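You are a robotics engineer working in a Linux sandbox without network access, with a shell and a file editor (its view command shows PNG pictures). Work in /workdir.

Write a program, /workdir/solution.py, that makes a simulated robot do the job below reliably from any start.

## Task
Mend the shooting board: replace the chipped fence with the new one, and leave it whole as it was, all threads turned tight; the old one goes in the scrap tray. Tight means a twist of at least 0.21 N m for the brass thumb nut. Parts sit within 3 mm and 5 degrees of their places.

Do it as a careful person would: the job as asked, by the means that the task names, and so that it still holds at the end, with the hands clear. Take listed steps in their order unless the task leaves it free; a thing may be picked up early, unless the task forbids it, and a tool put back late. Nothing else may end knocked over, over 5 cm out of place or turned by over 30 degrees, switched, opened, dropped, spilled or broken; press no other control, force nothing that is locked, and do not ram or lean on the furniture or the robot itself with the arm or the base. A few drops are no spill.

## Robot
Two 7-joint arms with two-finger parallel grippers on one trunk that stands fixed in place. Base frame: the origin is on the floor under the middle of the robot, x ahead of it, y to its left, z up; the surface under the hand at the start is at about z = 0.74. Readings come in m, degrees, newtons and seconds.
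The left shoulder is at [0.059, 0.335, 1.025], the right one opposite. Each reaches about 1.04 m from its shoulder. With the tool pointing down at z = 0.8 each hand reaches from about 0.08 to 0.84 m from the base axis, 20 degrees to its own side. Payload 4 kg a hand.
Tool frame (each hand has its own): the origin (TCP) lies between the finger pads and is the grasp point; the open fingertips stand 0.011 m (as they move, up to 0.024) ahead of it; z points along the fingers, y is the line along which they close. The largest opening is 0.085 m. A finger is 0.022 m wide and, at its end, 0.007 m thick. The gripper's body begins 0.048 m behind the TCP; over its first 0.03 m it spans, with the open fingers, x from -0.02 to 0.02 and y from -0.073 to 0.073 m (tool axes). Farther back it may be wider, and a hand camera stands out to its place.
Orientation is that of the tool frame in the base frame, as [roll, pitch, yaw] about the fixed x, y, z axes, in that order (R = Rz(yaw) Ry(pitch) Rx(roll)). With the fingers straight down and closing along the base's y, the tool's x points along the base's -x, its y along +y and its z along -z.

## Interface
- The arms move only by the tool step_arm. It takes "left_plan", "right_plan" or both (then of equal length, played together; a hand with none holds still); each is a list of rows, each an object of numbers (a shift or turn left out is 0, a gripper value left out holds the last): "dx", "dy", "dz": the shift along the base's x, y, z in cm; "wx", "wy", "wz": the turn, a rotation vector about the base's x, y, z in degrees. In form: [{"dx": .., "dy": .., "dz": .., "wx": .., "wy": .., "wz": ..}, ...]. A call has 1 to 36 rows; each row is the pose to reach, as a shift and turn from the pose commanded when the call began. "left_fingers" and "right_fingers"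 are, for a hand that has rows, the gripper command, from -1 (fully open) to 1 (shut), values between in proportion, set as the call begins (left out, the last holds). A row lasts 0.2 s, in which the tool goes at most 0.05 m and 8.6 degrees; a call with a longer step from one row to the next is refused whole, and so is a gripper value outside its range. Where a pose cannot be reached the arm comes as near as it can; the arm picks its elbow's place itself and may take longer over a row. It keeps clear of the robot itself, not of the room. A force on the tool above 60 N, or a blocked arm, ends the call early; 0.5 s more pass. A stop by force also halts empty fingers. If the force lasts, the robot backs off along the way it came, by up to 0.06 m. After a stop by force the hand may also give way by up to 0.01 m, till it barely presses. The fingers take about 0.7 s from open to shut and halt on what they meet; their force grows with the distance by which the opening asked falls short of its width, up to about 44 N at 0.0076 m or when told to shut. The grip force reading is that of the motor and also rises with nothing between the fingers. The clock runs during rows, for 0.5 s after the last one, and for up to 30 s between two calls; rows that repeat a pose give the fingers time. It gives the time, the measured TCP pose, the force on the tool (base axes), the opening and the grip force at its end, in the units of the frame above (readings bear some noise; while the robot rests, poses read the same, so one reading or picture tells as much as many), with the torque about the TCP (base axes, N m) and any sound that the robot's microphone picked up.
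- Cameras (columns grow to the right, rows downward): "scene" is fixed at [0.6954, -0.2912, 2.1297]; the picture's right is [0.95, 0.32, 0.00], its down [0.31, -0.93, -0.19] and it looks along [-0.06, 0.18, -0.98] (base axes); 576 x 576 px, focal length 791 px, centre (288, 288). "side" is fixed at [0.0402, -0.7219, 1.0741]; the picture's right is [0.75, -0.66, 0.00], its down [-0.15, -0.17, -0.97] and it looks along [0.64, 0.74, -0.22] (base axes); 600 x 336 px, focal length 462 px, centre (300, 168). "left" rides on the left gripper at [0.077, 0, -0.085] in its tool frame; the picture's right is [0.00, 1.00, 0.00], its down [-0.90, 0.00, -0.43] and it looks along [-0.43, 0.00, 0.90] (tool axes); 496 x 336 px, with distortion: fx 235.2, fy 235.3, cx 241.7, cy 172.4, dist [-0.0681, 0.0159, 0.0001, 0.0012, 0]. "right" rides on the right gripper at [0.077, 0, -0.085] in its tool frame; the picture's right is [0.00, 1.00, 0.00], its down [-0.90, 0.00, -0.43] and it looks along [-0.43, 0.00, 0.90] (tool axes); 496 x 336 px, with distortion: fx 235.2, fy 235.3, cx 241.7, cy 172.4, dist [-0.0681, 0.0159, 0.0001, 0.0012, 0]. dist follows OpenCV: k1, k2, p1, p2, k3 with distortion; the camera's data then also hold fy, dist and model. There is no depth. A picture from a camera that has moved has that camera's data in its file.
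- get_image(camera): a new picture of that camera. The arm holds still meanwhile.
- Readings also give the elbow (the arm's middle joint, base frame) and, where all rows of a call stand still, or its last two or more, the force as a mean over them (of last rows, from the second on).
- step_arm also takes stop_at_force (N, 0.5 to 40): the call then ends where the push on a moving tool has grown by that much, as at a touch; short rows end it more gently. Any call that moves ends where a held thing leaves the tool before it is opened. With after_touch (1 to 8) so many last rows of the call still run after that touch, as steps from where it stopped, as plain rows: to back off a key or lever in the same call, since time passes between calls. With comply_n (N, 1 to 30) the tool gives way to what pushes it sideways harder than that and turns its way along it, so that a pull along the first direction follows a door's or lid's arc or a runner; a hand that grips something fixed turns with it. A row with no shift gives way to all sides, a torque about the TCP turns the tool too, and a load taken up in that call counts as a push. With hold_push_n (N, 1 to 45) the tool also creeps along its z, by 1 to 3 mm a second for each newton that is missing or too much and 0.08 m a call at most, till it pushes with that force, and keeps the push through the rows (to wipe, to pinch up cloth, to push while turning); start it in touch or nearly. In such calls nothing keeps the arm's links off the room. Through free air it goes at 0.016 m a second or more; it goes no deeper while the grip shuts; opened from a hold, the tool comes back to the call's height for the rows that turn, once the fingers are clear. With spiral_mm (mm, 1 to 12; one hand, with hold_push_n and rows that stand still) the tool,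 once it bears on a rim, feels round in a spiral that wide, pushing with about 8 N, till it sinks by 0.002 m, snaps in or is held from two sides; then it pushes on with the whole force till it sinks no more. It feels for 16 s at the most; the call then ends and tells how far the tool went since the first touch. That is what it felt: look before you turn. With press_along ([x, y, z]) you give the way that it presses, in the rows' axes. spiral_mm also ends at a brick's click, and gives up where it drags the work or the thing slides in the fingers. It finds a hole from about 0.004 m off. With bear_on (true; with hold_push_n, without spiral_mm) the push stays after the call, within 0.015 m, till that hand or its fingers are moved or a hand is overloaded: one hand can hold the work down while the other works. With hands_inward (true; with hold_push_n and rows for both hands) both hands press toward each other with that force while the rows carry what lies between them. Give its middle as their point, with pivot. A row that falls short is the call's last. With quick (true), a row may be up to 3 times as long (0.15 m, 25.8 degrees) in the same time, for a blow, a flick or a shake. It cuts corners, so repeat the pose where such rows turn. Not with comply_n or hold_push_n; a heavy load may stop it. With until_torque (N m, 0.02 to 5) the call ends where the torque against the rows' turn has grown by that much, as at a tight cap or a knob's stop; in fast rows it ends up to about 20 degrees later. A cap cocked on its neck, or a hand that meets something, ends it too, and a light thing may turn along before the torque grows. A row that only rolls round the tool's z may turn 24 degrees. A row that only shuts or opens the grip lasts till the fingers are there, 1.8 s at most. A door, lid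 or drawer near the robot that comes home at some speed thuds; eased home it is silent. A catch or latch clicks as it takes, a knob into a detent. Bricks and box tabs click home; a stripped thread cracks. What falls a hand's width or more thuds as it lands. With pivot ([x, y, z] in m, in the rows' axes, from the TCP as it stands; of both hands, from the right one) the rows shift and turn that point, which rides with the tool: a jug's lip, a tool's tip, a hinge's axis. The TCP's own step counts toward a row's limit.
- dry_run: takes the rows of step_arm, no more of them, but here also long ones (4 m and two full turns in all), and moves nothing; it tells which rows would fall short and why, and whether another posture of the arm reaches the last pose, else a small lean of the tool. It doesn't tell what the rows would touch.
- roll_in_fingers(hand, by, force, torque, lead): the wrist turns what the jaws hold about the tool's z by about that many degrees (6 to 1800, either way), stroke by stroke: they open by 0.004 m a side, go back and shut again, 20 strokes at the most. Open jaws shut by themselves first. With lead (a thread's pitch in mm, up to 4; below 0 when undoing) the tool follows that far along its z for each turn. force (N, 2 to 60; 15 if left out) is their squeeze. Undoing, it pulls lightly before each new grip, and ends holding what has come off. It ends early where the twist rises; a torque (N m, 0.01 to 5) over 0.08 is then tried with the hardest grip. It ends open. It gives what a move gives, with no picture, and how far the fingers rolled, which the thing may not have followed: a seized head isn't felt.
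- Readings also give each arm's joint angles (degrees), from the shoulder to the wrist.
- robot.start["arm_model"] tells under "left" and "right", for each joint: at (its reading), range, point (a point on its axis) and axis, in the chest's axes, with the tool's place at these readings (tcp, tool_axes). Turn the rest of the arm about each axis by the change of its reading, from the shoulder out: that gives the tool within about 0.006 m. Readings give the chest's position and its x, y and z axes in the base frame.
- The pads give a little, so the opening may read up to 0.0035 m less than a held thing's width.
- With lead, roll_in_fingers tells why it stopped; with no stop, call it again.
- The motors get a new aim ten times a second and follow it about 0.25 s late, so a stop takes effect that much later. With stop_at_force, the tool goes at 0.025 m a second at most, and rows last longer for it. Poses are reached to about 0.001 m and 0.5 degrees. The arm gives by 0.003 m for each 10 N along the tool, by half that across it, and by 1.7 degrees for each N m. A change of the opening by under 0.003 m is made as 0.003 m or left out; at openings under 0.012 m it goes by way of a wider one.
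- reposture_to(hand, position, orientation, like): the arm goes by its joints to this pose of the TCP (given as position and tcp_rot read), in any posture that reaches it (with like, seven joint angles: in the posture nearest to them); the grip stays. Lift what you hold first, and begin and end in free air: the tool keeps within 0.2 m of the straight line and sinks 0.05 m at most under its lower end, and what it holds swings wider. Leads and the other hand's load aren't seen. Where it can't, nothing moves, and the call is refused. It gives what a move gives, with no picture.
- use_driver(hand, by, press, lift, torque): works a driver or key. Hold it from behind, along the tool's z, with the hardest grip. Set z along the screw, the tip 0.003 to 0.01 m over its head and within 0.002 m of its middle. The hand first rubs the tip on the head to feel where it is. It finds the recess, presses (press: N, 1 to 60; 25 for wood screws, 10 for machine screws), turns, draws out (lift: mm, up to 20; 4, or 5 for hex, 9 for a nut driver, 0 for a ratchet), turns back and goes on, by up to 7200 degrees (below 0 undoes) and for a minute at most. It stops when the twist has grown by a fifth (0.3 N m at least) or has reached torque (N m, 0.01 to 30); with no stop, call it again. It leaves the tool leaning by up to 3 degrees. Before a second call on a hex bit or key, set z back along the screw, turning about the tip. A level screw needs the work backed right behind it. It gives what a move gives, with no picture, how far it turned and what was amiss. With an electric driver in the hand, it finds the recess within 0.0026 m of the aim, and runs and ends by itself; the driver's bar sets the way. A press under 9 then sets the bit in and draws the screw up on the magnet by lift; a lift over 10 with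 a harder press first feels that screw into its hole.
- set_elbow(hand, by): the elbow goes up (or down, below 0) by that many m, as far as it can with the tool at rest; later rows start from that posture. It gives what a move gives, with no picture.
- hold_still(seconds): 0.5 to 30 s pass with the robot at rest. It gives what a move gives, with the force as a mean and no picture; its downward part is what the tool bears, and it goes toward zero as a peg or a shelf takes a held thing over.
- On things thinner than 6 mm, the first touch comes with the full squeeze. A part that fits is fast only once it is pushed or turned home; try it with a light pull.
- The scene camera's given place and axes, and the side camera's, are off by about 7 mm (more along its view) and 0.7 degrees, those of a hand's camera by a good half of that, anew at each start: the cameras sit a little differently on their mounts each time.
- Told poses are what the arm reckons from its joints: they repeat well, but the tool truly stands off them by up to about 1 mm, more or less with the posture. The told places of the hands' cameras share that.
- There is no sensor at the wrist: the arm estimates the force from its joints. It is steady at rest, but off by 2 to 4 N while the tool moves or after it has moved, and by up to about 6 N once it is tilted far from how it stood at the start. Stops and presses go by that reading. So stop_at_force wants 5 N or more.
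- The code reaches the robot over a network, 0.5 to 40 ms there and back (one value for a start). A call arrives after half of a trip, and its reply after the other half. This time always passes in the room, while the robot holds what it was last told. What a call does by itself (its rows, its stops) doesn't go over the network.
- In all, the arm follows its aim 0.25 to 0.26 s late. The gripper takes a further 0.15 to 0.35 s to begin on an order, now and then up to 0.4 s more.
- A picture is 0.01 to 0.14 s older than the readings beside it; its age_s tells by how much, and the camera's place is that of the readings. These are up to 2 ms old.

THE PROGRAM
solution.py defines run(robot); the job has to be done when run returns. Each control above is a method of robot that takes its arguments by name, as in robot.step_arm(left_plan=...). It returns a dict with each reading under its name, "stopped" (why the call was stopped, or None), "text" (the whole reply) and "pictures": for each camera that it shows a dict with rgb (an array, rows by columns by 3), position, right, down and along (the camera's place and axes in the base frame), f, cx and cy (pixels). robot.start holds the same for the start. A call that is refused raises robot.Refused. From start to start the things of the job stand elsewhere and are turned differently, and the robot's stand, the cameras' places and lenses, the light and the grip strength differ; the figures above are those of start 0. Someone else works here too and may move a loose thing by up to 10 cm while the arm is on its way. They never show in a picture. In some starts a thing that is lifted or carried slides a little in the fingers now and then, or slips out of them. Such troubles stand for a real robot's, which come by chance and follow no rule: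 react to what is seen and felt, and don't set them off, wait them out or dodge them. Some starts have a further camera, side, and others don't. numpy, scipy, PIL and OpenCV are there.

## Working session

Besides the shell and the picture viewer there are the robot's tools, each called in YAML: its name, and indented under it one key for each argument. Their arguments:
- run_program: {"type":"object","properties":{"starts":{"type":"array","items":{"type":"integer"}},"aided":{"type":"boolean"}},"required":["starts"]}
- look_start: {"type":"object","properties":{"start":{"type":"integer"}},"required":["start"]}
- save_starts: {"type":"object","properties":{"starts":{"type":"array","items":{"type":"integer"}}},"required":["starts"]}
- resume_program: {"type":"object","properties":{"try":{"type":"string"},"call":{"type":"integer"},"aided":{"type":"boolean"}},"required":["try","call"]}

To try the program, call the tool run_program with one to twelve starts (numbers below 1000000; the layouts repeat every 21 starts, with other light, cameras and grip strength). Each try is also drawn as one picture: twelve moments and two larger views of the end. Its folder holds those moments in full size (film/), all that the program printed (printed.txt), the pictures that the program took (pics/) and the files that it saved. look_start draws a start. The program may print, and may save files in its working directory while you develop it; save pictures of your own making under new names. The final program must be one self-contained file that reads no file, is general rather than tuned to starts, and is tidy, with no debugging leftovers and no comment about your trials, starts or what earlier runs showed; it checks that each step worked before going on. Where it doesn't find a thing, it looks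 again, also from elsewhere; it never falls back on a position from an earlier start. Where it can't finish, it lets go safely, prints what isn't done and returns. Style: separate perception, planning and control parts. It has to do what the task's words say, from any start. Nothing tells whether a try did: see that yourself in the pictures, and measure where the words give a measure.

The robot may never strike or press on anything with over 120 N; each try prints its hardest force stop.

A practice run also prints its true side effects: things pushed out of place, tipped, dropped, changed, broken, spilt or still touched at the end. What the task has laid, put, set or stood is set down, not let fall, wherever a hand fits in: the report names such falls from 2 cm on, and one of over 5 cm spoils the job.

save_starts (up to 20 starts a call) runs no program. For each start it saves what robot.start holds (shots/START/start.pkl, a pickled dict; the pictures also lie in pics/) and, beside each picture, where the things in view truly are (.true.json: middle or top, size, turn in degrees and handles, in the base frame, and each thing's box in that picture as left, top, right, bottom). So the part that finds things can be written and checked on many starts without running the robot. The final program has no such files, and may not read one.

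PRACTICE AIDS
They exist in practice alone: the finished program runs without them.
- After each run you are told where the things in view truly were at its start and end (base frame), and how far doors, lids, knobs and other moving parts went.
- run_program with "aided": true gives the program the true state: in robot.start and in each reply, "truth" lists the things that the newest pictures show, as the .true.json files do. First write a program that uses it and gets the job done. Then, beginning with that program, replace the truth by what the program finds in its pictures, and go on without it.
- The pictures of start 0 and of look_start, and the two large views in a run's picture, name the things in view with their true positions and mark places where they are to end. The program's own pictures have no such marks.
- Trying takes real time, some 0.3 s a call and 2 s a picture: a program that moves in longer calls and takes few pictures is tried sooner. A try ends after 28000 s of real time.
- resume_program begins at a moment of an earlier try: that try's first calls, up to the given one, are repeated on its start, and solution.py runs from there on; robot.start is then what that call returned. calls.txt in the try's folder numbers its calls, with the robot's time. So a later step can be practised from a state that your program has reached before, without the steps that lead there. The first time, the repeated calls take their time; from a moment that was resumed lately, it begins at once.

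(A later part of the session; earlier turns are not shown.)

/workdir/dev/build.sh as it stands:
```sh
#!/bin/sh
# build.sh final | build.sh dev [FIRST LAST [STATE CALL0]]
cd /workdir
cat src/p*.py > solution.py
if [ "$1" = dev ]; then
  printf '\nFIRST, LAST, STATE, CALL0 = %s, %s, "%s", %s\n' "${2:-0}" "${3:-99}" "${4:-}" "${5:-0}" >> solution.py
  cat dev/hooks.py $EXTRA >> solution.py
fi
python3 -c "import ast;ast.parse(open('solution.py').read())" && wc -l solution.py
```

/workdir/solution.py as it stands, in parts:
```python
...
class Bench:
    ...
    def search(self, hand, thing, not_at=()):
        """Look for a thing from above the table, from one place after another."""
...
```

run_program:
  starts: [117,119,100,101,102,103,104,105,106,107,108,109]
  aided: true

```text
start 117: the program ran to its end; ended at 1140 s after 668 calls; force stops 0; side effects: none; picture: runs/049_start117/film.png
truly, at the start (base frame, m): new fence middle [0.781, -0.425, 0.752], turned -158.0 degrees; clamping bar middle [0.72, -0.185, 0.803], turned -90.0 degrees; brass thumb nut middle [0.67, -0.185, 0.818], turned -90.0 degrees; brass thumb nut middle [0.77, -0.185, 0.818], turned -90.0 degrees; chipped fence middle [0.72, -0.185, 0.784], turned -90.0 degrees; scrap tray top [0.695, 0.147, 0.746], turned -90.0 degrees; scrap tray middle [0.695, 0.147, 0.756], turned -90.0 degrees; shooting board middle [0.69, -0.115, 0.781], turned -90.0 degrees
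truly, at the end (base frame, m): new fence middle [0.72, -0.184, 0.784], turned 90.0 degrees; clamping bar middle [0.72, -0.185, 0.803], turned -90.0 degrees; brass thumb nut middle [0.67, -0.185, 0.818], turned -66.0 degrees; brass thumb nut middle [0.77, -0.185, 0.818], turned -61.0 degrees; chipped fence middle [0.695, 0.147, 0.758], turned -90.0 degrees; scrap tray top [0.695, 0.147, 0.746], turned -90.0 degrees
Trouble: INJECTED chipped fence.
Trouble: the chipped fence is held by its corners.
Trouble: INJECTED chipped fence.
Trouble: INJECTED new fence.
Trouble: INJECTED new fence.
Trouble: INJECTED thumb nut.
The board is mended.
sim 1139.8 calls 668 real 1045

start 119: the program ran to its end; ended at 1136 s after 646 calls; force stops 0; side effects: none; picture: runs/049_start119/film.png
truly, at the start (base frame, m): new fence middle [0.567, -0.385, 0.752], turned -170.0 degrees; clamping bar middle [0.72, -0.135, 0.803], turned -90.0 degrees; brass thumb nut middle [0.67, -0.135, 0.818], turned -90.0 degrees; brass thumb nut middle [0.77, -0.135, 0.818], turned -90.0 degrees; chipped fence middle [0.72, -0.135, 0.784], turned -90.0 degrees; scrap tray top [0.695, 0.197, 0.746], turned -90.0 degrees; scrap tray middle [0.695, 0.197, 0.756], turned -90.0 degrees; shooting board middle [0.69, -0.065, 0.781], turned -90.0 degrees
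truly, at the end (base frame, m): new fence middle [0.718, -0.135, 0.784], turned -90.0 degrees; clamping bar middle [0.719, -0.135, 0.803], turned -91.0 degrees; brass thumb nut middle [0.669, -0.135, 0.818], turned 144.0 degrees; brass thumb nut middle [0.769, -0.136, 0.818], turned -78.0 degrees; chipped fence middle [0.695, 0.197, 0.758], turned -99.0 degrees; scrap tray top [0.695, 0.197, 0.746], turned -90.0 degrees; scrap tray middle [0.695, 0.197, 0.756], turned -90.0 degrees
Trouble: INJECTED thumb nut.
Trouble: INJECTED chipped fence.
Trouble: INJECTED clamping bar.
Trouble: INJECTED thumb nut.
Trouble: INJECTED thumb nut.
The board is mended.
sim 1135.7 calls 646 real 1019

start 100: the program ran to its end; ended at 1208 s after 682 calls; force stops 0; side effects: none; picture: runs/049_start100/film.png
truly, at the start (base frame, m): new fence middle [0.723, -0.474, 0.752], turned 140.0 degrees; clamping bar middle [0.72, -0.185, 0.803], turned -90.0 degrees; brass thumb nut middle [0.67, -0.185, 0.818], turned -90.0 degrees; brass thumb nut middle [0.77, -0.185, 0.818], turned -90.0 degrees; chipped fence middle [0.72, -0.185, 0.784], turned -90.0 degrees; scrap tray top [0.695, 0.147, 0.746], turned -90.0 degrees; shooting board middle [0.69, -0.115, 0.781], turned -90.0 degrees; scrap tray middle [0.695, 0.147, 0.756], turned -90.0 degrees
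truly, at the end (base frame, m): new fence middle [0.72, -0.185, 0.784], turned 90.0 degrees; clamping bar middle [0.721, -0.185, 0.803], turned -90.0 degrees; brass thumb nut middle [0.67, -0.185, 0.818], turned 149.0 degrees; brass thumb nut middle [0.77, -0.185, 0.818], turned -65.0 degrees; chipped fence middle [0.695, 0.147, 0.758], turned -90.0 degrees; scrap tray top [0.695, 0.147, 0.746], turned -90.0 degrees
Trouble: INJECTED thumb nut.
Trouble: INJECTED thumb nut.
Trouble: INJECTED clamping bar.
Trouble: INJECTED chipped fence.
Trouble: INJECTED chipped fence.
Trouble: the chipped fence is held by its corners.
Trouble: INJECTED new fence.
Trouble: INJECTED clamping bar.
Trouble: INJECTED clamping bar.
Trouble: INJECTED thumb nut.
Trouble: INJECTED thumb nut.
The board is mended.
sim 1208.0 calls 682 real 1130

start 101: the program ran to its end; ended at 1068 s after 621 calls; force stops 0; side effects: none; picture: runs/049_start101/film.png
truly, at the start (base frame, m): new fence middle [0.671, -0.325, 0.752], turned 111.0 degrees; clamping bar middle [0.67, -0.135, 0.803], turned -90.0 degrees; brass thumb nut middle [0.62, -0.135, 0.818], turned -90.0 degrees; brass thumb nut middle [0.72, -0.135, 0.818], turned -90.0 degrees; chipped fence middle [0.67, -0.135, 0.784], turned -90.0 degrees; scrap tray top [0.645, 0.197, 0.746], turned -90.0 degrees; scrap tray middle [0.645, 0.197, 0.756], turned -90.0 degrees; shooting board middle [0.64, -0.065, 0.781], turned -90.0 degrees
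truly, at the end (base frame, m): new fence middle [0.669, -0.136, 0.784], turned 90.0 degrees; clamping bar middle [0.671, -0.135, 0.803], turned -90.0 degrees; brass thumb nut middle [0.62, -0.135, 0.818], turned -69.0 degrees; brass thumb nut middle [0.72, -0.135, 0.818], turned -146.0 degrees; chipped fence middle [0.646, 0.197, 0.758], turned -90.0 degrees; scrap tray top [0.645, 0.197, 0.746], turned -90.0 degrees; scrap tray middle [0.645, 0.197, 0.756], turned -90.0 degrees
Trouble: INJECTED thumb nut.
Trouble: INJECTED thumb nut.
Trouble: INJECTED clamping bar.
Trouble: INJECTED chipped fence.
Trouble: INJECTED chipped fence.
Trouble: INJECTED chipped fence.
Trouble: INJECTED clamping bar.
Trouble: INJECTED clamping bar.
Trouble: INJECTED thumb nut.
The board is mended.
sim 1068.4 calls 621 real 1041

start 102: the program ran to its end; ended at 1044 s after 581 calls; force stops 0; side effects: none; picture: runs/049_start102/film.png
truly, at the start (base frame, m): new fence middle [0.575, -0.316, 0.752], turned 35.0 degrees; clamping bar middle [0.62, -0.085, 0.803], turned -90.0 degrees; brass thumb nut middle [0.57, -0.085, 0.818], turned -90.0 degrees; brass thumb nut middle [0.67, -0.085, 0.818], turned -90.0 degrees; chipped fence middle [0.62, -0.085, 0.784], turned -90.0 degrees; scrap tray top [0.595, 0.247, 0.746], turned -90.0 degrees; shooting board middle [0.59, -0.015, 0.781], turned -90.0 degrees; scrap tray middle [0.595, 0.247, 0.756], turned -90.0 degrees
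truly, at the end (base frame, m): new fence middle [0.62, -0.085, 0.784], turned 90.0 degrees; clamping bar middle [0.621, -0.085, 0.803], turned -90.0 degrees; brass thumb nut middle [0.57, -0.085, 0.818], turned -124.0 degrees; brass thumb nut middle [0.67, -0.085, 0.818], turned -86.0 degrees; chipped fence middle [0.595, 0.247, 0.758], turned -90.0 degrees; scrap tray top [0.595, 0.247, 0.746], turned -90.0 degrees; scrap tray middle [0.595, 0.247, 0.756], turned -90.0 degrees
Trouble: INJECTED thumb nut.
Trouble: the thumb nut left the fingers.
Trouble: INJECTED clamping bar.
Trouble: INJECTED chipped fence.
Trouble: the chipped fence left the fingers.
Trouble: INJECTED new fence.
Trouble: INJECTED new fence.
Trouble: INJECTED clamping bar.
The board is mended.
sim 1044.2 calls 581 real 973

start 103: the program ran to its end; ended at 1136 s after 626 calls; force stops 0; side effects: none; picture: runs/049_start103/film.png
truly, at the start (base frame, m): new fence middle [0.469, -0.213, 0.752], turned 76.0 degrees; clamping bar middle [0.62, -0.035, 0.803], turned -90.0 degrees; brass thumb nut middle [0.57, -0.035, 0.818], turned -90.0 degrees; brass thumb nut middle [0.67, -0.035, 0.818], turned -90.0 degrees; chipped fence middle [0.62, -0.035, 0.784], turned -90.0 degrees; scrap tray top [0.595, 0.297, 0.746], turned -90.0 degrees; scrap tray middle [0.595, 0.297, 0.756], turned -90.0 degrees; shooting board middle [0.59, 0.035, 0.781], turned -90.0 degrees; shooting board leaflet middle [0.857, 0.105, 0.873], turned -90.0 degrees
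truly, at the end (base frame, m): new fence middle [0.62, -0.035, 0.784], turned 89.0 degrees; clamping bar middle [0.62, -0.035, 0.803], turned -90.0 degrees; brass thumb nut middle [0.57, -0.035, 0.818], turned -100.0 degrees; brass thumb nut middle [0.67, -0.035, 0.818], turned 36.0 degrees; chipped fence middle [0.596, 0.297, 0.758], turned -90.0 degrees; scrap tray top [0.595, 0.297, 0.746], turned -90.0 degrees; scrap tray middle [0.595, 0.297, 0.756], turned -90.0 degrees
Trouble: INJECTED thumb nut.
Trouble: INJECTED thumb nut.
Trouble: INJECTED clamping bar.
Trouble: INJECTED chipped fence.
Trouble: INJECTED chipped fence.
Trouble: INJECTED chipped fence.
Trouble: INJECTED thumb nut.
The board is mended.
sim 1135.5 calls 626 real 1118

start 104: the program ran to its end; ended at 1175 s after 685 calls; force stops 0; side effects: none; picture: runs/049_start104/film.png
truly, at the start (base frame, m): new fence middle [0.748, -0.388, 0.752], turned -145.0 degrees; clamping bar middle [0.72, -0.135, 0.803], turned -90.0 degrees; brass thumb nut middle [0.67, -0.135, 0.818], turned -90.0 degrees; brass thumb nut middle [0.77, -0.135, 0.818], turned -90.0 degrees; chipped fence middle [0.72, -0.135, 0.784], turned -90.0 degrees; scrap tray top [0.695, 0.197, 0.746], turned -90.0 degrees; scrap tray middle [0.695, 0.197, 0.756], turned -90.0 degrees; shooting board middle [0.69, -0.065, 0.781], turned -90.0 degrees
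truly, at the end (base frame, m): new fence middle [0.72, -0.136, 0.784], turned -90.0 degrees; clamping bar middle [0.72, -0.135, 0.803], turned -90.0 degrees; brass thumb nut middle [0.67, -0.135, 0.818], turned -69.0 degrees; brass thumb nut middle [0.77, -0.135, 0.818], turned -112.0 degrees; chipped fence middle [0.695, 0.197, 0.758], turned -90.0 degrees; scrap tray top [0.695, 0.197, 0.746], turned -90.0 degrees; scrap tray middle [0.695, 0.197, 0.756], turned -90.0 degrees
Trouble: INJECTED thumb nut.
Trouble: INJECTED chipped fence.
Trouble: INJECTED chipped fence.
Trouble: INJECTED new fence.
Trouble: INJECTED new fence.
Trouble: INJECTED new fence.
Trouble: INJECTED clamping bar.
The board is mended.
sim 1174.9 calls 685 real 1088

start 105: the program ran to its end; ended at 1074 s after 597 calls; force stops 0; side effects: none; picture: runs/049_start105/film.png
truly, at the start (base frame, m): new fence middle [0.644, -0.346, 0.752], turned -10.0 degrees; clamping bar middle [0.67, -0.085, 0.803], turned -90.0 degrees; brass thumb nut middle [0.62, -0.085, 0.818], turned -90.0 degrees; brass thumb nut middle [0.72, -0.085, 0.818], turned -90.0 degrees; chipped fence middle [0.67, -0.085, 0.784], turned -90.0 degrees; scrap tray top [0.645, 0.247, 0.746], turned -90.0 degrees; shooting board middle [0.64, -0.015, 0.781], turned -90.0 degrees; scrap tray middle [0.645, 0.247, 0.756], turned -90.0 degrees
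truly, at the end (base frame, m): new fence middle [0.67, -0.085, 0.784], turned -90.0 degrees; clamping bar middle [0.669, -0.086, 0.803], turned -90.0 degrees; brass thumb nut middle [0.62, -0.085, 0.818], turned -98.0 degrees; brass thumb nut middle [0.72, -0.085, 0.818], turned -137.0 degrees; chipped fence middle [0.643, 0.249, 0.758], turned -97.0 degrees; scrap tray top [0.645, 0.247, 0.746], turned -90.0 degrees; scrap tray middle [0.645, 0.247, 0.756], turned -90.0 degrees
Trouble: INJECTED thumb nut.
Trouble: INJECTED thumb nut.
Trouble: INJECTED chipped fence.
Trouble: INJECTED chipped fence.
Trouble: INJECTED new fence.
Trouble: INJECTED new fence.
Trouble: INJECTED thumb nut.
Trouble: INJECTED thumb nut.
The board is mended.
sim 1073.6 calls 597 real 1013

start 106: the program ran to its end; ended at 945 s after 510 calls; force stops 0; side effects: none; picture: runs/049_start106/film.png
truly, at the start (base frame, m): new fence middle [0.751, -0.366, 0.752], turned -26.0 degrees; clamping bar middle [0.67, -0.135, 0.803], turned -90.0 degrees; brass thumb nut middle [0.62, -0.135, 0.818], turned -90.0 degrees; brass thumb nut middle [0.72, -0.135, 0.818], turned -90.0 degrees; chipped fence middle [0.67, -0.135, 0.784], turned -90.0 degrees; scrap tray top [0.645, 0.197, 0.746], turned -90.0 degrees; scrap tray middle [0.645, 0.197, 0.756], turned -90.0 degrees; shooting board middle [0.64, -0.065, 0.781], turned -90.0 degrees; shooting board leaflet middle [0.901, -0.038, 0.873], turned -86.0 degrees
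truly, at the end (base frame, m): new fence middle [0.669, -0.135, 0.784], turned -90.0 degrees; clamping bar middle [0.671, -0.135, 0.803], turned -90.0 degrees; brass thumb nut middle [0.62, -0.135, 0.818], turned -81.0 degrees; brass thumb nut middle [0.72, -0.135, 0.818], turned -66.0 degrees; chipped fence middle [0.645, 0.196, 0.758], turned -90.0 degrees; scrap tray top [0.645, 0.197, 0.746], turned -90.0 degrees; scrap tray middle [0.645, 0.197, 0.756], turned -90.0 degrees
Trouble: INJECTED clamping bar.
Trouble: INJECTED chipped fence.
Trouble: INJECTED clamping bar.
The board is mended.
sim 945.4 calls 510 real 892

start 107: the program ran to its end; ended at 1017 s after 551 calls; force stops 0; side effects: none; picture: runs/049_start107/film.png
truly, at the start (base frame, m): new fence middle [0.532, -0.393, 0.752], turned -137.0 degrees; clamping bar middle [0.62, -0.135, 0.803], turned -90.0 degrees; brass thumb nut middle [0.57, -0.135, 0.818], turned -90.0 degrees; brass thumb nut middle [0.67, -0.135, 0.818], turned -90.0 degrees; chipped fence middle [0.62, -0.135, 0.784], turned -90.0 degrees; scrap tray top [0.595, 0.197, 0.746], turned -90.0 degrees; scrap tray middle [0.595, 0.197, 0.756], turned -90.0 degrees; shooting board middle [0.59, -0.065, 0.781], turned -90.0 degrees; shooting board leaflet middle [0.825, -0.089, 0.873], turned -90.0 degrees
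truly, at the end (base frame, m): new fence middle [0.62, -0.136, 0.784], turned -90.0 degrees; clamping bar middle [0.621, -0.135, 0.803], turned -90.0 degrees; brass thumb nut middle [0.57, -0.135, 0.818], turned -69.0 degrees; brass thumb nut middle [0.67, -0.135, 0.818], turned -69.0 degrees; chipped fence middle [0.596, 0.196, 0.758], turned -90.0 degrees; scrap tray top [0.595, 0.197, 0.746], turned -90.0 degrees; scrap tray middle [0.595, 0.197, 0.756], turned -90.0 degrees; shooting board middle [0.59, -0.065, 0.781], turned -90.0 degrees
Trouble: INJECTED clamping bar.
Trouble: INJECTED chipped fence.
Trouble: the chipped fence is held by its corners.
Trouble: INJECTED chipped fence.
Trouble: INJECTED chipped fence.
Trouble: INJECTED new fence.
Trouble: INJECTED new fence.
Trouble: INJECTED thumb nut.
The board is mended.
sim 1016.9 calls 551 real 964

start 108: the program ran to its end; ended at 1146 s after 693 calls; force stops 0; side effects: none; picture: runs/049_start108/film.png
truly, at the start (base frame, m): new fence middle [0.747, -0.285, 0.752], turned -112.0 degrees; clamping bar middle [0.72, -0.085, 0.803], turned -90.0 degrees; brass thumb nut middle [0.67, -0.085, 0.818], turned -90.0 degrees; brass thumb nut middle [0.77, -0.085, 0.818], turned -90.0 degrees; chipped fence middle [0.72, -0.085, 0.784], turned -90.0 degrees; scrap tray top [0.695, 0.247, 0.746], turned -90.0 degrees; scrap tray middle [0.695, 0.247, 0.756], turned -90.0 degrees; shooting board middle [0.69, -0.015, 0.781], turned -90.0 degrees
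truly, at the end (base frame, m): new fence middle [0.721, -0.085, 0.784], turned -90.0 degrees; clamping bar middle [0.72, -0.085, 0.803], turned 90.0 degrees; brass thumb nut middle [0.67, -0.085, 0.818], turned -83.0 degrees; brass thumb nut middle [0.77, -0.085, 0.818], turned -118.0 degrees; chipped fence middle [0.695, 0.247, 0.758], turned -90.0 degrees; scrap tray top [0.695, 0.247, 0.746], turned -90.0 degrees; scrap tray middle [0.695, 0.247, 0.756], turned -90.0 degrees
Trouble: INJECTED thumb nut.
Trouble: INJECTED thumb nut.
Trouble: INJECTED clamping bar.
Trouble: INJECTED clamping bar.
Trouble: INJECTED chipped fence.
Trouble: INJECTED chipped fence.
Trouble: INJECTED chipped fence.
Trouble: INJECTED clamping bar.
The board is mended.
sim 1145.7 calls 693 real 1004

start 109: the program ran to its end; ended at 1042 s after 579 calls; force stops 0; side effects: none; picture: runs/049_start109/film.png
truly, at the start (base frame, m): new fence middle [0.457, -0.234, 0.752], turned -60.0 degrees; clamping bar middle [0.62, -0.035, 0.803], turned -90.0 degrees; brass thumb nut middle [0.57, -0.035, 0.818], turned -90.0 degrees; brass thumb nut middle [0.67, -0.035, 0.818], turned -90.0 degrees; chipped fence middle [0.62, -0.035, 0.784], turned -90.0 degrees; scrap tray top [0.595, 0.297, 0.746], turned -90.0 degrees; shooting board middle [0.59, 0.035, 0.781], turned -90.0 degrees; scrap tray middle [0.595, 0.297, 0.756], turned -90.0 degrees
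truly, at the end (base frame, m): new fence middle [0.62, -0.035, 0.784], turned -90.0 degrees; clamping bar middle [0.62, -0.036, 0.803], turned -90.0 degrees; brass thumb nut middle [0.57, -0.035, 0.818], turned -70.0 degrees; brass thumb nut middle [0.67, -0.035, 0.818], turned 27.0 degrees; chipped fence middle [0.594, 0.293, 0.758], turned -102.0 degrees; scrap tray top [0.595, 0.297, 0.746], turned -90.0 degrees; scrap tray middle [0.595, 0.297, 0.756], turned -90.0 degrees
Trouble: INJECTED chipped fence.
Trouble: INJECTED chipped fence.
Trouble: INJECTED thumb nut.
Trouble: INJECTED thumb nut.
Trouble: INJECTED thumb nut.
The board is mended.
sim 1042.4 calls 579 real 986
```

```bash
cd /workdir && ls runs/048_start119/state*; sed -n 266,272p runs/048_start119/calls.txt | cut -c1-120; dev/build.sh dev 6 8 /workdir/runs/048_start119/state0269.pkl 269
```

```text
runs/048_start119/state0000.pkl
runs/048_start119/state0014.pkl
runs/048_start119/state0073.pkl
runs/048_start119/state0077.pkl
runs/048_start119/state0168.pkl
runs/048_start119/state0185.pkl
runs/048_start119/state0202.pkl
runs/048_start119/state0234.pkl
runs/048_start119/state0247.pkl
runs/048_start119/state0269.pkl
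runs/048_start119/state0287.pkl
runs/048_start119/state0362.pkl
runs/048_start119/state0437.pkl
runs/048_start119/state0512.pkl
runs/048_start119/state0587.pkl
runs/048_start119/state0662.pkl
runs/048_start119/state0737.pkl
runs/048_start119/state0810.pkl
266 539.2 s get_image
267 541.5 s step_arm
268 542.7 s step_arm
269 546.2 s step_arm
270 547.2 s step_arm
271 549.8 s step_arm
272 549.8 s get_image
1930 solution.py
```

resume_program:
  try: "048_start119"
  call: 269
  aided: true

```text
start 119: the program ran to its end; ended at 642 s after 97 calls; force stops 0; side effects: none; picture: runs/050_start119/film.png
truly, at the start (base frame, m): new fence middle [0.567, -0.385, 0.752], turned -170.0 degrees; clamping bar middle [0.72, -0.135, 0.803], turned -90.0 degrees; brass thumb nut middle [0.67, -0.135, 0.818], turned -90.0 degrees; brass thumb nut middle [0.77, -0.135, 0.818], turned -90.0 degrees; chipped fence middle [0.72, -0.135, 0.784], turned -90.0 degrees; scrap tray top [0.695, 0.197, 0.746], turned -90.0 degrees; scrap tray middle [0.695, 0.197, 0.756], turned -90.0 degrees; shooting board middle [0.69, -0.065, 0.781], turned -90.0 degrees
truly, at the end (base frame, m): new fence middle [0.719, -0.135, 0.784], turned -90.0 degrees; clamping bar middle [0.719, -0.135, 0.803], turned -91.0 degrees; brass thumb nut middle [0.677, -0.078, 0.78], turned -37.0 degrees; brass thumb nut middle [0.749, -0.063, 0.78], turned -41.0 degrees; chipped fence middle [0.695, 0.197, 0.758], turned -90.0 degrees; scrap tray top [0.695, 0.197, 0.746], turned -90.0 degrees; scrap tray middle [0.695, 0.197, 0.756], turned -90.0 degrees
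The board is mended.
sim 641.5 calls 366 real 655
```

```bash
cd /workdir && dev/build.sh final && awk 'length>120{print FILENAME":"FNR}' solution.py; python3 -m pyflakes solution.py 2>&1 | head; python3 - <<'E'
import ast,re,collections
src=open('/workdir/solution.py').read(); tree=ast.parse(src)
words=collections.Counter(re.findall(r'[A-Za-z_]\w*',src))
for n in ast.walk(tree):
    if isinstance(n,(ast.FunctionDef,ast.ClassDef)) and words[n.name]<2 and n.name!='__init__': print('unused def',n.name)
    if isinstance(n,ast.Name) and isinstance(n.ctx,ast.Store) and words[n.id]<2: print('unused name',n.id,n.lineno)
    if isinstance(n,ast.Attribute) and isinstance(n.ctx,ast.Store) and words[n.attr]<2: print('unused attr',n.attr,n.lineno)
for f in ast.walk(tree):
    if isinstance(f,ast.FunctionDef):
        st={x.id for x in ast.walk(f) if isinstance(x,ast.Name) and isinstance(x.ctx,ast.Store)}|{a.arg for a in f.args.args}
        ld={x.id for x in ast.walk(f) if isinstance(x,ast.Name) and isinstance(x.ctx,ast.Load)}
        for u in st-ld-{'_','self'}: print('unused local',f.name,u)
print([l for l in src.split('\n') if re.search(r'open\(|truth|pickle|sleep|print\(',l)])
E
grep -n -i -E "start [0-9]|trial|debug|earlier run|todo" solution.py; md5sum solution.py; cp solution.py old/final_050.py
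```

```text
1852 solution.py
python3.13: No module named pyflakes
['                print(f"Trouble: {trouble}.")', '        print("Not done: " + "; ".join(name for name, _ in steps) + "." if steps else "The board is mended.")']
658:    def refined(trial, offsets=(0.0,)):
659:        moved = [(kind, trial.board @ inverse(guess) @ frame) for kind, frame in others]
661:            view.camera = view.told @ trial.mount
662:        return Calibration([(view, board_readings(view, trial.board, moved, offsets)[0]) for view in views])
665:    trials = [Calibration(pair) for two in itertools.combinations(readings, 2) for pair in itertools.product(*two)]
666:    best = max((refined(refined(trial)) for trial in trials), key=lambda trial: trial.merit)
84720d2dee8d9a8e2e7b4135eb801e00  solution.py
```

```bash
cd /workdir && python3 - <<'E'
import re
s=open('src/p2_perception.py').read()
s=re.sub(r'\btrials\b','options',s); s=re.sub(r'\btrial\b','option',s)
open('src/p2_perception.py','w').write(s)
E
dev/build.sh final && awk 'length>120{print FILENAME":"FNR}' solution.py; sed -n 652,668p solution.py; md5sum solution.py; cp solution.py old/final_051.py; cp -r src old/src_051
```

```text
1852 solution.py

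def calibrate_camera(views, guess, others):
    """How a hand's camera really sits, from views of the board, roughly at guess, from several sides.

    Any one view may be misread, so the likely readings of each two views are tried against them all.
    """
    def refined(option, offsets=(0.0,)):
        moved = [(kind, option.board @ inverse(guess) @ frame) for kind, frame in others]
        for view in views:
            view.camera = view.told @ option.mount
        return Calibration([(view, board_readings(view, option.board, moved, offsets)[0]) for view in views])

    readings = [[(view, fit) for fit in board_readings(view, guess, others, (-0.008, 0, 0.008))] for view in views]
    options = [Calibration(pair) for two in itertools.combinations(readings, 2) for pair in itertools.product(*two)]
    best = max((refined(refined(option)) for option in options), key=lambda option: option.merit)
    return refined(best, (-0.003, 0, 0.003))

88afe6c3ae7abea194f798743ef509f3  solution.py
```

run_program:
  starts: [148,149,150,151,152,153,154,155,156,157,158,159]

```text
start 148: the program ran to its end; ended at 871 s after 480 calls; force stops 0; side effects: none; picture: runs/051_start148/film.png
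truly, at the start (base frame, m): new fence middle [0.751, -0.366, 0.752], turned -26.0 degrees; clamping bar middle [0.67, -0.135, 0.803], turned -90.0 degrees; brass thumb nut middle [0.62, -0.135, 0.818], turned -90.0 degrees; brass thumb nut middle [0.72, -0.135, 0.818], turned -90.0 degrees; chipped fence middle [0.67, -0.135, 0.784], turned -90.0 degrees; scrap tray top [0.645, 0.197, 0.746], turned -90.0 degrees; scrap tray middle [0.645, 0.197, 0.756], turned -90.0 degrees; shooting board middle [0.64, -0.065, 0.781], turned -90.0 degrees
truly, at the end (base frame, m): new fence middle [0.67, -0.136, 0.784], turned -90.0 degrees; clamping bar middle [0.67, -0.135, 0.803], turned -90.0 degrees; brass thumb nut middle [0.62, -0.135, 0.818], turned -69.0 degrees; brass thumb nut middle [0.72, -0.135, 0.818], turned -68.0 degrees; chipped fence middle [0.645, 0.196, 0.758], turned -90.0 degrees; scrap tray top [0.645, 0.197, 0.746], turned -90.0 degrees; scrap tray middle [0.645, 0.197, 0.756], turned -90.0 degrees
The board is mended.

start 149: the program ran to its end; ended at 912 s after 513 calls; force stops 0; side effects: none; picture: runs/051_start149/film.png
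truly, at the start (base frame, m): new fence middle [0.532, -0.393, 0.752], turned -137.0 degrees; clamping bar middle [0.62, -0.135, 0.803], turned -90.0 degrees; brass thumb nut middle [0.57, -0.135, 0.818], turned -90.0 degrees; brass thumb nut middle [0.67, -0.135, 0.818], turned -90.0 degrees; chipped fence middle [0.62, -0.135, 0.784], turned -90.0 degrees; scrap tray top [0.595, 0.197, 0.746], turned -90.0 degrees; scrap tray middle [0.595, 0.197, 0.756], turned -90.0 degrees; shooting board middle [0.59, -0.065, 0.781], turned -90.0 degrees; shooting board leaflet middle [0.825, -0.089, 0.873], turned -90.0 degrees
truly, at the end (base frame, m): new fence middle [0.62, -0.135, 0.784], turned -90.0 degrees; clamping bar middle [0.621, -0.135, 0.803], turned -90.0 degrees; brass thumb nut middle [0.57, -0.135, 0.818], turned -65.0 degrees; brass thumb nut middle [0.67, -0.135, 0.818], turned -67.0 degrees; chipped fence middle [0.595, 0.197, 0.758], turned -90.0 degrees; scrap tray top [0.595, 0.197, 0.746], turned -90.0 degrees; scrap tray middle [0.595, 0.197, 0.756], turned -90.0 degrees; shooting board middle [0.59, -0.065, 0.781], turned -90.0 degrees
Trouble: the fingers met something on their way down.
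The board is mended.

start 150: the program ran to its end; ended at 983 s after 566 calls; force stops 0; side effects: none; picture: runs/051_start150/film.png
truly, at the start (base frame, m): new fence middle [0.747, -0.285, 0.752], turned -112.0 degrees; clamping bar middle [0.72, -0.085, 0.803], turned -90.0 degrees; brass thumb nut middle [0.67, -0.085, 0.818], turned -90.0 degrees; brass thumb nut middle [0.77, -0.085, 0.818], turned -90.0 degrees; chipped fence middle [0.72, -0.085, 0.784], turned -90.0 degrees; scrap tray top [0.695, 0.247, 0.746], turned -90.0 degrees; scrap tray middle [0.695, 0.247, 0.756], turned -90.0 degrees; shooting board middle [0.69, -0.015, 0.781], turned -90.0 degrees
truly, at the end (base frame, m): new fence middle [0.719, -0.085, 0.784], turned -90.0 degrees; clamping bar middle [0.72, -0.085, 0.803], turned -90.0 degrees; brass thumb nut middle [0.67, -0.085, 0.818], turned -82.0 degrees; brass thumb nut middle [0.77, -0.085, 0.818], turned -62.0 degrees; chipped fence middle [0.695, 0.247, 0.758], turned -90.0 degrees; scrap tray top [0.695, 0.247, 0.746], turned -90.0 degrees; scrap tray middle [0.695, 0.247, 0.756], turned -90.0 degrees
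The board is mended.

start 151: the program ran to its end; ended at 862 s after 465 calls; force stops 0; side effects: none; picture: runs/051_start151/film.png
truly, at the start (base frame, m): new fence middle [0.457, -0.234, 0.752], turned -60.0 degrees; clamping bar middle [0.62, -0.035, 0.803], turned -90.0 degrees; brass thumb nut middle [0.57, -0.035, 0.818], turned -90.0 degrees; brass thumb nut middle [0.67, -0.035, 0.818], turned -90.0 degrees; chipped fence middle [0.62, -0.035, 0.784], turned -90.0 degrees; scrap tray top [0.595, 0.297, 0.746], turned -90.0 degrees; scrap tray middle [0.595, 0.297, 0.756], turned -90.0 degrees; shooting board middle [0.59, 0.035, 0.781], turned -90.0 degrees; shooting board leaflet middle [0.851, 0.105, 0.873], turned -96.0 degrees
truly, at the end (base frame, m): new fence middle [0.619, -0.036, 0.784], turned -90.0 degrees; clamping bar middle [0.62, -0.035, 0.803], turned -90.0 degrees; brass thumb nut middle [0.57, -0.035, 0.818], turned -67.0 degrees; brass thumb nut middle [0.67, -0.035, 0.818], turned -65.0 degrees; chipped fence middle [0.595, 0.297, 0.758], turned -90.0 degrees; scrap tray top [0.595, 0.297, 0.746], turned -90.0 degrees; scrap tray middle [0.595, 0.297, 0.756], turned -90.0 degrees
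The board is mended.

start 152: the program ran to its end; ended at 957 s after 542 calls; force stops 0; side effects: none; picture: runs/051_start152/film.png
truly, at the start (base frame, m): new fence middle [0.557, -0.276, 0.752], turned 65.0 degrees; clamping bar middle [0.62, -0.035, 0.803], turned -90.0 degrees; brass thumb nut middle [0.57, -0.035, 0.818], turned -90.0 degrees; brass thumb nut middle [0.67, -0.035, 0.818], turned -90.0 degrees; chipped fence middle [0.62, -0.035, 0.784], turned -90.0 degrees; scrap tray top [0.595, 0.297, 0.746], turned -90.0 degrees; scrap tray middle [0.595, 0.297, 0.756], turned -90.0 degrees; shooting board middle [0.59, 0.035, 0.781], turned -90.0 degrees
truly, at the end (base frame, m): new fence middle [0.62, -0.035, 0.784], turned 90.0 degrees; clamping bar middle [0.621, -0.036, 0.803], turned -90.0 degrees; brass thumb nut middle [0.57, -0.035, 0.818], turned -71.0 degrees; brass thumb nut middle [0.67, -0.035, 0.818], turned -68.0 degrees; chipped fence middle [0.596, 0.297, 0.758], turned -90.0 degrees; scrap tray top [0.595, 0.297, 0.746], turned -90.0 degrees; scrap tray middle [0.595, 0.297, 0.756], turned -90.0 degrees
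Trouble: the chipped fence left the fingers.
Trouble: the new fence left the fingers.
Trouble: the clamping bar left the fingers.
The board is mended.

start 153: the program ran to its end; ended at 965 s after 557 calls; force stops 0; side effects: none; picture: runs/051_start153/film.png
truly, at the start (base frame, m): new fence middle [0.617, -0.373, 0.752], turned 32.0 degrees; clamping bar middle [0.72, -0.135, 0.803], turned -90.0 degrees; brass thumb nut middle [0.67, -0.135, 0.818], turned -90.0 degrees; brass thumb nut middle [0.77, -0.135, 0.818], turned -90.0 degrees; chipped fence middle [0.72, -0.135, 0.784], turned -90.0 degrees; scrap tray top [0.695, 0.197, 0.746], turned -90.0 degrees; shooting board middle [0.69, -0.065, 0.781], turned -90.0 degrees; scrap tray middle [0.695, 0.197, 0.756], turned -90.0 degrees
truly, at the end (base frame, m): new fence middle [0.72, -0.135, 0.784], turned 90.0 degrees; clamping bar middle [0.721, -0.135, 0.803], turned -90.0 degrees; brass thumb nut middle [0.67, -0.135, 0.818], turned -67.0 degrees; brass thumb nut middle [0.77, -0.135, 0.818], turned -65.0 degrees; chipped fence middle [0.695, 0.198, 0.758], turned -90.0 degrees; scrap tray top [0.695, 0.197, 0.746], turned -90.0 degrees; scrap tray middle [0.695, 0.197, 0.756], turned -90.0 degrees
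The board is mended.

start 154: the program ran to its end; ended at 885 s after 479 calls; force stops 0; side effects: none; picture: runs/051_start154/film.png
truly, at the start (base frame, m): new fence middle [0.742, -0.245, 0.752], turned -82.0 degrees; clamping bar middle [0.62, -0.035, 0.803], turned -90.0 degrees; brass thumb nut middle [0.57, -0.035, 0.818], turned -90.0 degrees; brass thumb nut middle [0.67, -0.035, 0.818], turned -90.0 degrees; chipped fence middle [0.62, -0.035, 0.784], turned -90.0 degrees; scrap tray top [0.595, 0.297, 0.746], turned -90.0 degrees; scrap tray middle [0.595, 0.297, 0.756], turned -90.0 degrees; shooting board middle [0.59, 0.035, 0.781], turned -90.0 degrees; shooting board leaflet middle [0.827, 0.149, 0.873], turned -89.0 degrees
truly, at the end (base frame, m): new fence middle [0.62, -0.034, 0.784], turned -90.0 degrees; clamping bar middle [0.62, -0.034, 0.803], turned -90.0 degrees; brass thumb nut middle [0.57, -0.035, 0.818], turned -69.0 degrees; brass thumb nut middle [0.67, -0.035, 0.818], turned -81.0 degrees; chipped fence middle [0.595, 0.297, 0.758], turned -90.0 degrees; scrap tray top [0.595, 0.297, 0.746], turned -90.0 degrees; scrap tray middle [0.595, 0.297, 0.756], turned -90.0 degrees
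The board is mended.

start 155: the program ran to its end; ended at 913 s after 492 calls; force stops 0; side effects: none; picture: runs/051_start155/film.png
truly, at the start (base frame, m): new fence middle [0.578, -0.348, 0.752], turned 25.0 degrees; clamping bar middle [0.67, -0.135, 0.803], turned -90.0 degrees; brass thumb nut middle [0.62, -0.135, 0.818], turned -90.0 degrees; brass thumb nut middle [0.72, -0.135, 0.818], turned -90.0 degrees; chipped fence middle [0.67, -0.135, 0.784], turned -90.0 degrees; scrap tray top [0.645, 0.197, 0.746], turned -90.0 degrees; scrap tray middle [0.645, 0.197, 0.756], turned -90.0 degrees; shooting board middle [0.64, -0.065, 0.781], turned -90.0 degrees
truly, at the end (base frame, m): new fence middle [0.669, -0.135, 0.784], turned 90.0 degrees; clamping bar middle [0.671, -0.135, 0.803], turned -90.0 degrees; brass thumb nut middle [0.62, -0.135, 0.818], turned -72.0 degrees; brass thumb nut middle [0.72, -0.135, 0.818], turned -68.0 degrees; chipped fence middle [0.645, 0.197, 0.758], turned -90.0 degrees; scrap tray top [0.645, 0.197, 0.746], turned -90.0 degrees; scrap tray middle [0.645, 0.197, 0.756], turned -90.0 degrees
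Trouble: the chipped fence left the fingers.
The board is mended.

start 156: the program ran to its end; ended at 990 s after 551 calls; force stops 0; side effects: none; picture: runs/051_start156/film.png
truly, at the start (base frame, m): new fence middle [0.553, -0.356, 0.752], turned 20.0 degrees; clamping bar middle [0.72, -0.135, 0.803], turned -90.0 degrees; brass thumb nut middle [0.67, -0.135, 0.818], turned -90.0 degrees; brass thumb nut middle [0.77, -0.135, 0.818], turned -90.0 degrees; chipped fence middle [0.72, -0.135, 0.784], turned -90.0 degrees; scrap tray top [0.695, 0.197, 0.746], turned -90.0 degrees; scrap tray middle [0.695, 0.197, 0.756], turned -90.0 degrees; shooting board middle [0.69, -0.065, 0.781], turned -90.0 degrees
truly, at the end (base frame, m): new fence middle [0.719, -0.135, 0.784], turned 90.0 degrees; clamping bar middle [0.72, -0.135, 0.803], turned -90.0 degrees; brass thumb nut middle [0.67, -0.135, 0.818], turned 172.0 degrees; brass thumb nut middle [0.77, -0.136, 0.818], turned -74.0 degrees; chipped fence middle [0.695, 0.197, 0.758], turned -90.0 degrees; scrap tray top [0.695, 0.197, 0.746], turned -90.0 degrees; scrap tray middle [0.695, 0.197, 0.756], turned -90.0 degrees
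Trouble: the thumb nut left the fingers.
Trouble: the clamping bar left the fingers.
The board is mended.

start 157: the program ran to its end; ended at 1032 s after 594 calls; force stops 0; side effects: none; picture: runs/051_start157/film.png
truly, at the start (base frame, m): new fence middle [0.568, -0.2, 0.752], turned 71.0 degrees; clamping bar middle [0.67, 0.015, 0.803], turned -90.0 degrees; brass thumb nut middle [0.62, 0.015, 0.818], turned -90.0 degrees; brass thumb nut middle [0.72, 0.015, 0.818], turned -90.0 degrees; chipped fence middle [0.67, 0.015, 0.784], turned -90.0 degrees; scrap tray top [0.645, 0.347, 0.746], turned -90.0 degrees; scrap tray middle [0.645, 0.347, 0.756], turned -90.0 degrees; shooting board middle [0.64, 0.085, 0.781], turned -90.0 degrees
truly, at the end (base frame, m): new fence middle [0.67, 0.014, 0.784], turned 90.0 degrees; clamping bar middle [0.67, 0.015, 0.803], turned -90.0 degrees; brass thumb nut middle [0.62, 0.015, 0.818], turned -81.0 degrees; brass thumb nut middle [0.72, 0.015, 0.818], turned -66.0 degrees; chipped fence middle [0.644, 0.346, 0.758], turned -90.0 degrees; scrap tray top [0.645, 0.347, 0.746], turned -90.0 degrees; scrap tray middle [0.645, 0.347, 0.756], turned -90.0 degrees
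Trouble: the thumb nut left the fingers.
Trouble: the thumb nut left the fingers.
The board is mended.

start 158: the program ran to its end; ended at 882 s after 482 calls; force stops 0; side effects: none; picture: runs/051_start158/film.png
truly, at the start (base frame, m): new fence middle [0.727, -0.436, 0.752], turned -170.0 degrees; clamping bar middle [0.67, -0.185, 0.803], turned -90.0 degrees; brass thumb nut middle [0.62, -0.185, 0.818], turned -90.0 degrees; brass thumb nut middle [0.72, -0.185, 0.818], turned -90.0 degrees; chipped fence middle [0.67, -0.185, 0.784], turned -90.0 degrees; scrap tray top [0.645, 0.147, 0.746], turned -90.0 degrees; shooting board middle [0.64, -0.115, 0.781], turned -90.0 degrees; scrap tray middle [0.645, 0.147, 0.756], turned -90.0 degrees
truly, at the end (base frame, m): new fence middle [0.67, -0.185, 0.784], turned -90.0 degrees; clamping bar middle [0.67, -0.185, 0.803], turned -91.0 degrees; brass thumb nut middle [0.62, -0.185, 0.818], turned -84.0 degrees; brass thumb nut middle [0.72, -0.185, 0.818], turned -70.0 degrees; chipped fence middle [0.646, 0.147, 0.758], turned -90.0 degrees; scrap tray top [0.645, 0.147, 0.746], turned -90.0 degrees; scrap tray middle [0.645, 0.147, 0.756], turned -90.0 degrees; shooting board middle [0.64, -0.115, 0.781], turned -90.0 degrees
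The board is mended.

start 159: the program ran to its end; ended at 975 s after 538 calls; force stops 0; side effects: none; picture: runs/051_start159/film.png
truly, at the start (base frame, m): new fence middle [0.781, -0.425, 0.752], turned -158.0 degrees; clamping bar middle [0.72, -0.185, 0.803], turned -90.0 degrees; brass thumb nut middle [0.67, -0.185, 0.818], turned -90.0 degrees; brass thumb nut middle [0.77, -0.185, 0.818], turned -90.0 degrees; chipped fence middle [0.72, -0.185, 0.784], turned -90.0 degrees; scrap tray top [0.695, 0.147, 0.746], turned -90.0 degrees; scrap tray middle [0.695, 0.147, 0.756], turned -90.0 degrees; shooting board middle [0.69, -0.115, 0.781], turned -90.0 degrees
truly, at the end (base frame, m): new fence middle [0.72, -0.185, 0.784], turned -90.0 degrees; clamping bar middle [0.72, -0.186, 0.803], turned -90.0 degrees; brass thumb nut middle [0.67, -0.185, 0.818], turned -73.0 degrees; brass thumb nut middle [0.77, -0.185, 0.818], turned -71.0 degrees; chipped fence middle [0.695, 0.147, 0.758], turned -90.0 degrees; scrap tray top [0.695, 0.147, 0.746], turned -90.0 degrees
The board is mended.
```

View /workdir/runs/051_start149/film.png

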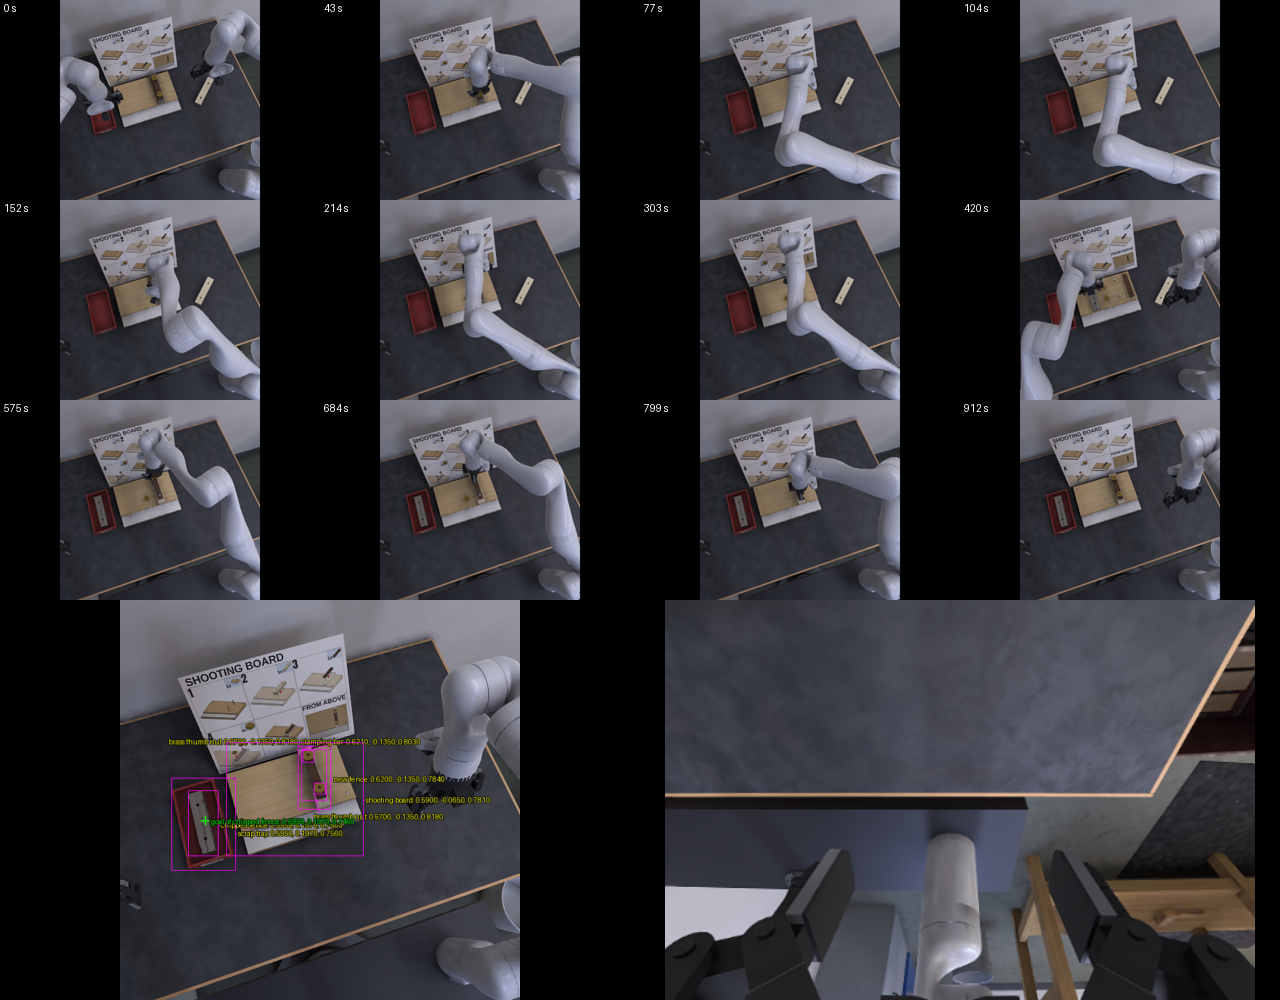

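```bash
cd /workdir && ls runs/051_start149 runs/051_start149/film; ls runs/051_start149/pics | grep png | tr '\n' ' '; cat runs/051_start149/printed.txt; head -5 runs/051_start149/calls.txt
```

```text
runs/051_start149:
calls.txt
film
film.png
pics
printed.txt
solution.py

runs/051_start149/film:
00_0s.png
01_43s.png
02_77s.png
03_104s.png
04_152s.png
05_214s.png
06_303s.png
07_420s.png
08_575s.png
09_684s.png
10_799s.png
11_912s.png
000_left.png 000_right.png 000_scene.png 000_side.png 006_right.png 009_right.png 011_right.png 014_right.png 017_right.png 019_right.png 021_right.png 091_right.png 093_right.png 101_right.png 103_right.png 164_right.png 166_right.png 174_right.png 176_right.png 182_right.png 184_right.png 192_right.png 194_right.png 200_right.png 203_right.png 210_right.png 216_left.png 218_left.png 220_left.png 222_left.png 225_left.png 227_left.png 233_left.png 237_left.png 245_left.png 248_right.png 256_right.png 259_right.png 265_right.png 267_right.png 269_right.png 271_right.png 273_right.png 275_right.png 316_right.png 320_right.png 326_right.png 328_right.png 330_right.png 355_right.png 357_right.png 363_right.png 365_right.png 367_right.png 369_right.png 371_right.png 373_right.png 375_right.png 377_right.png 379_right.png 470_right.png 476_right.png 478_right.png 480_right.png 482_right.png 484_right.png 486_right.png 488_right.png 490_right.png 492_right.png 561_right.png 563_right.png Trouble: the fingers met something on their way down.
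The board is mended.
1 5.7 s step_arm
2 11.5 s step_arm
3 14.0 s step_arm
4 14.0 s get_image
5 18.0 s step_arm
```

```bash
cd /workdir && python3 - <<'E'
import cv2,numpy as np
ims=[cv2.imread(f'runs/051_start149/pics/{n}_right.png') for n in ('017','248','256','259')]
cv2.imwrite('out/a.png',np.vstack([np.hstack(ims[:2]),np.hstack(ims[2:])]))
E
```

```text
(no output)
```

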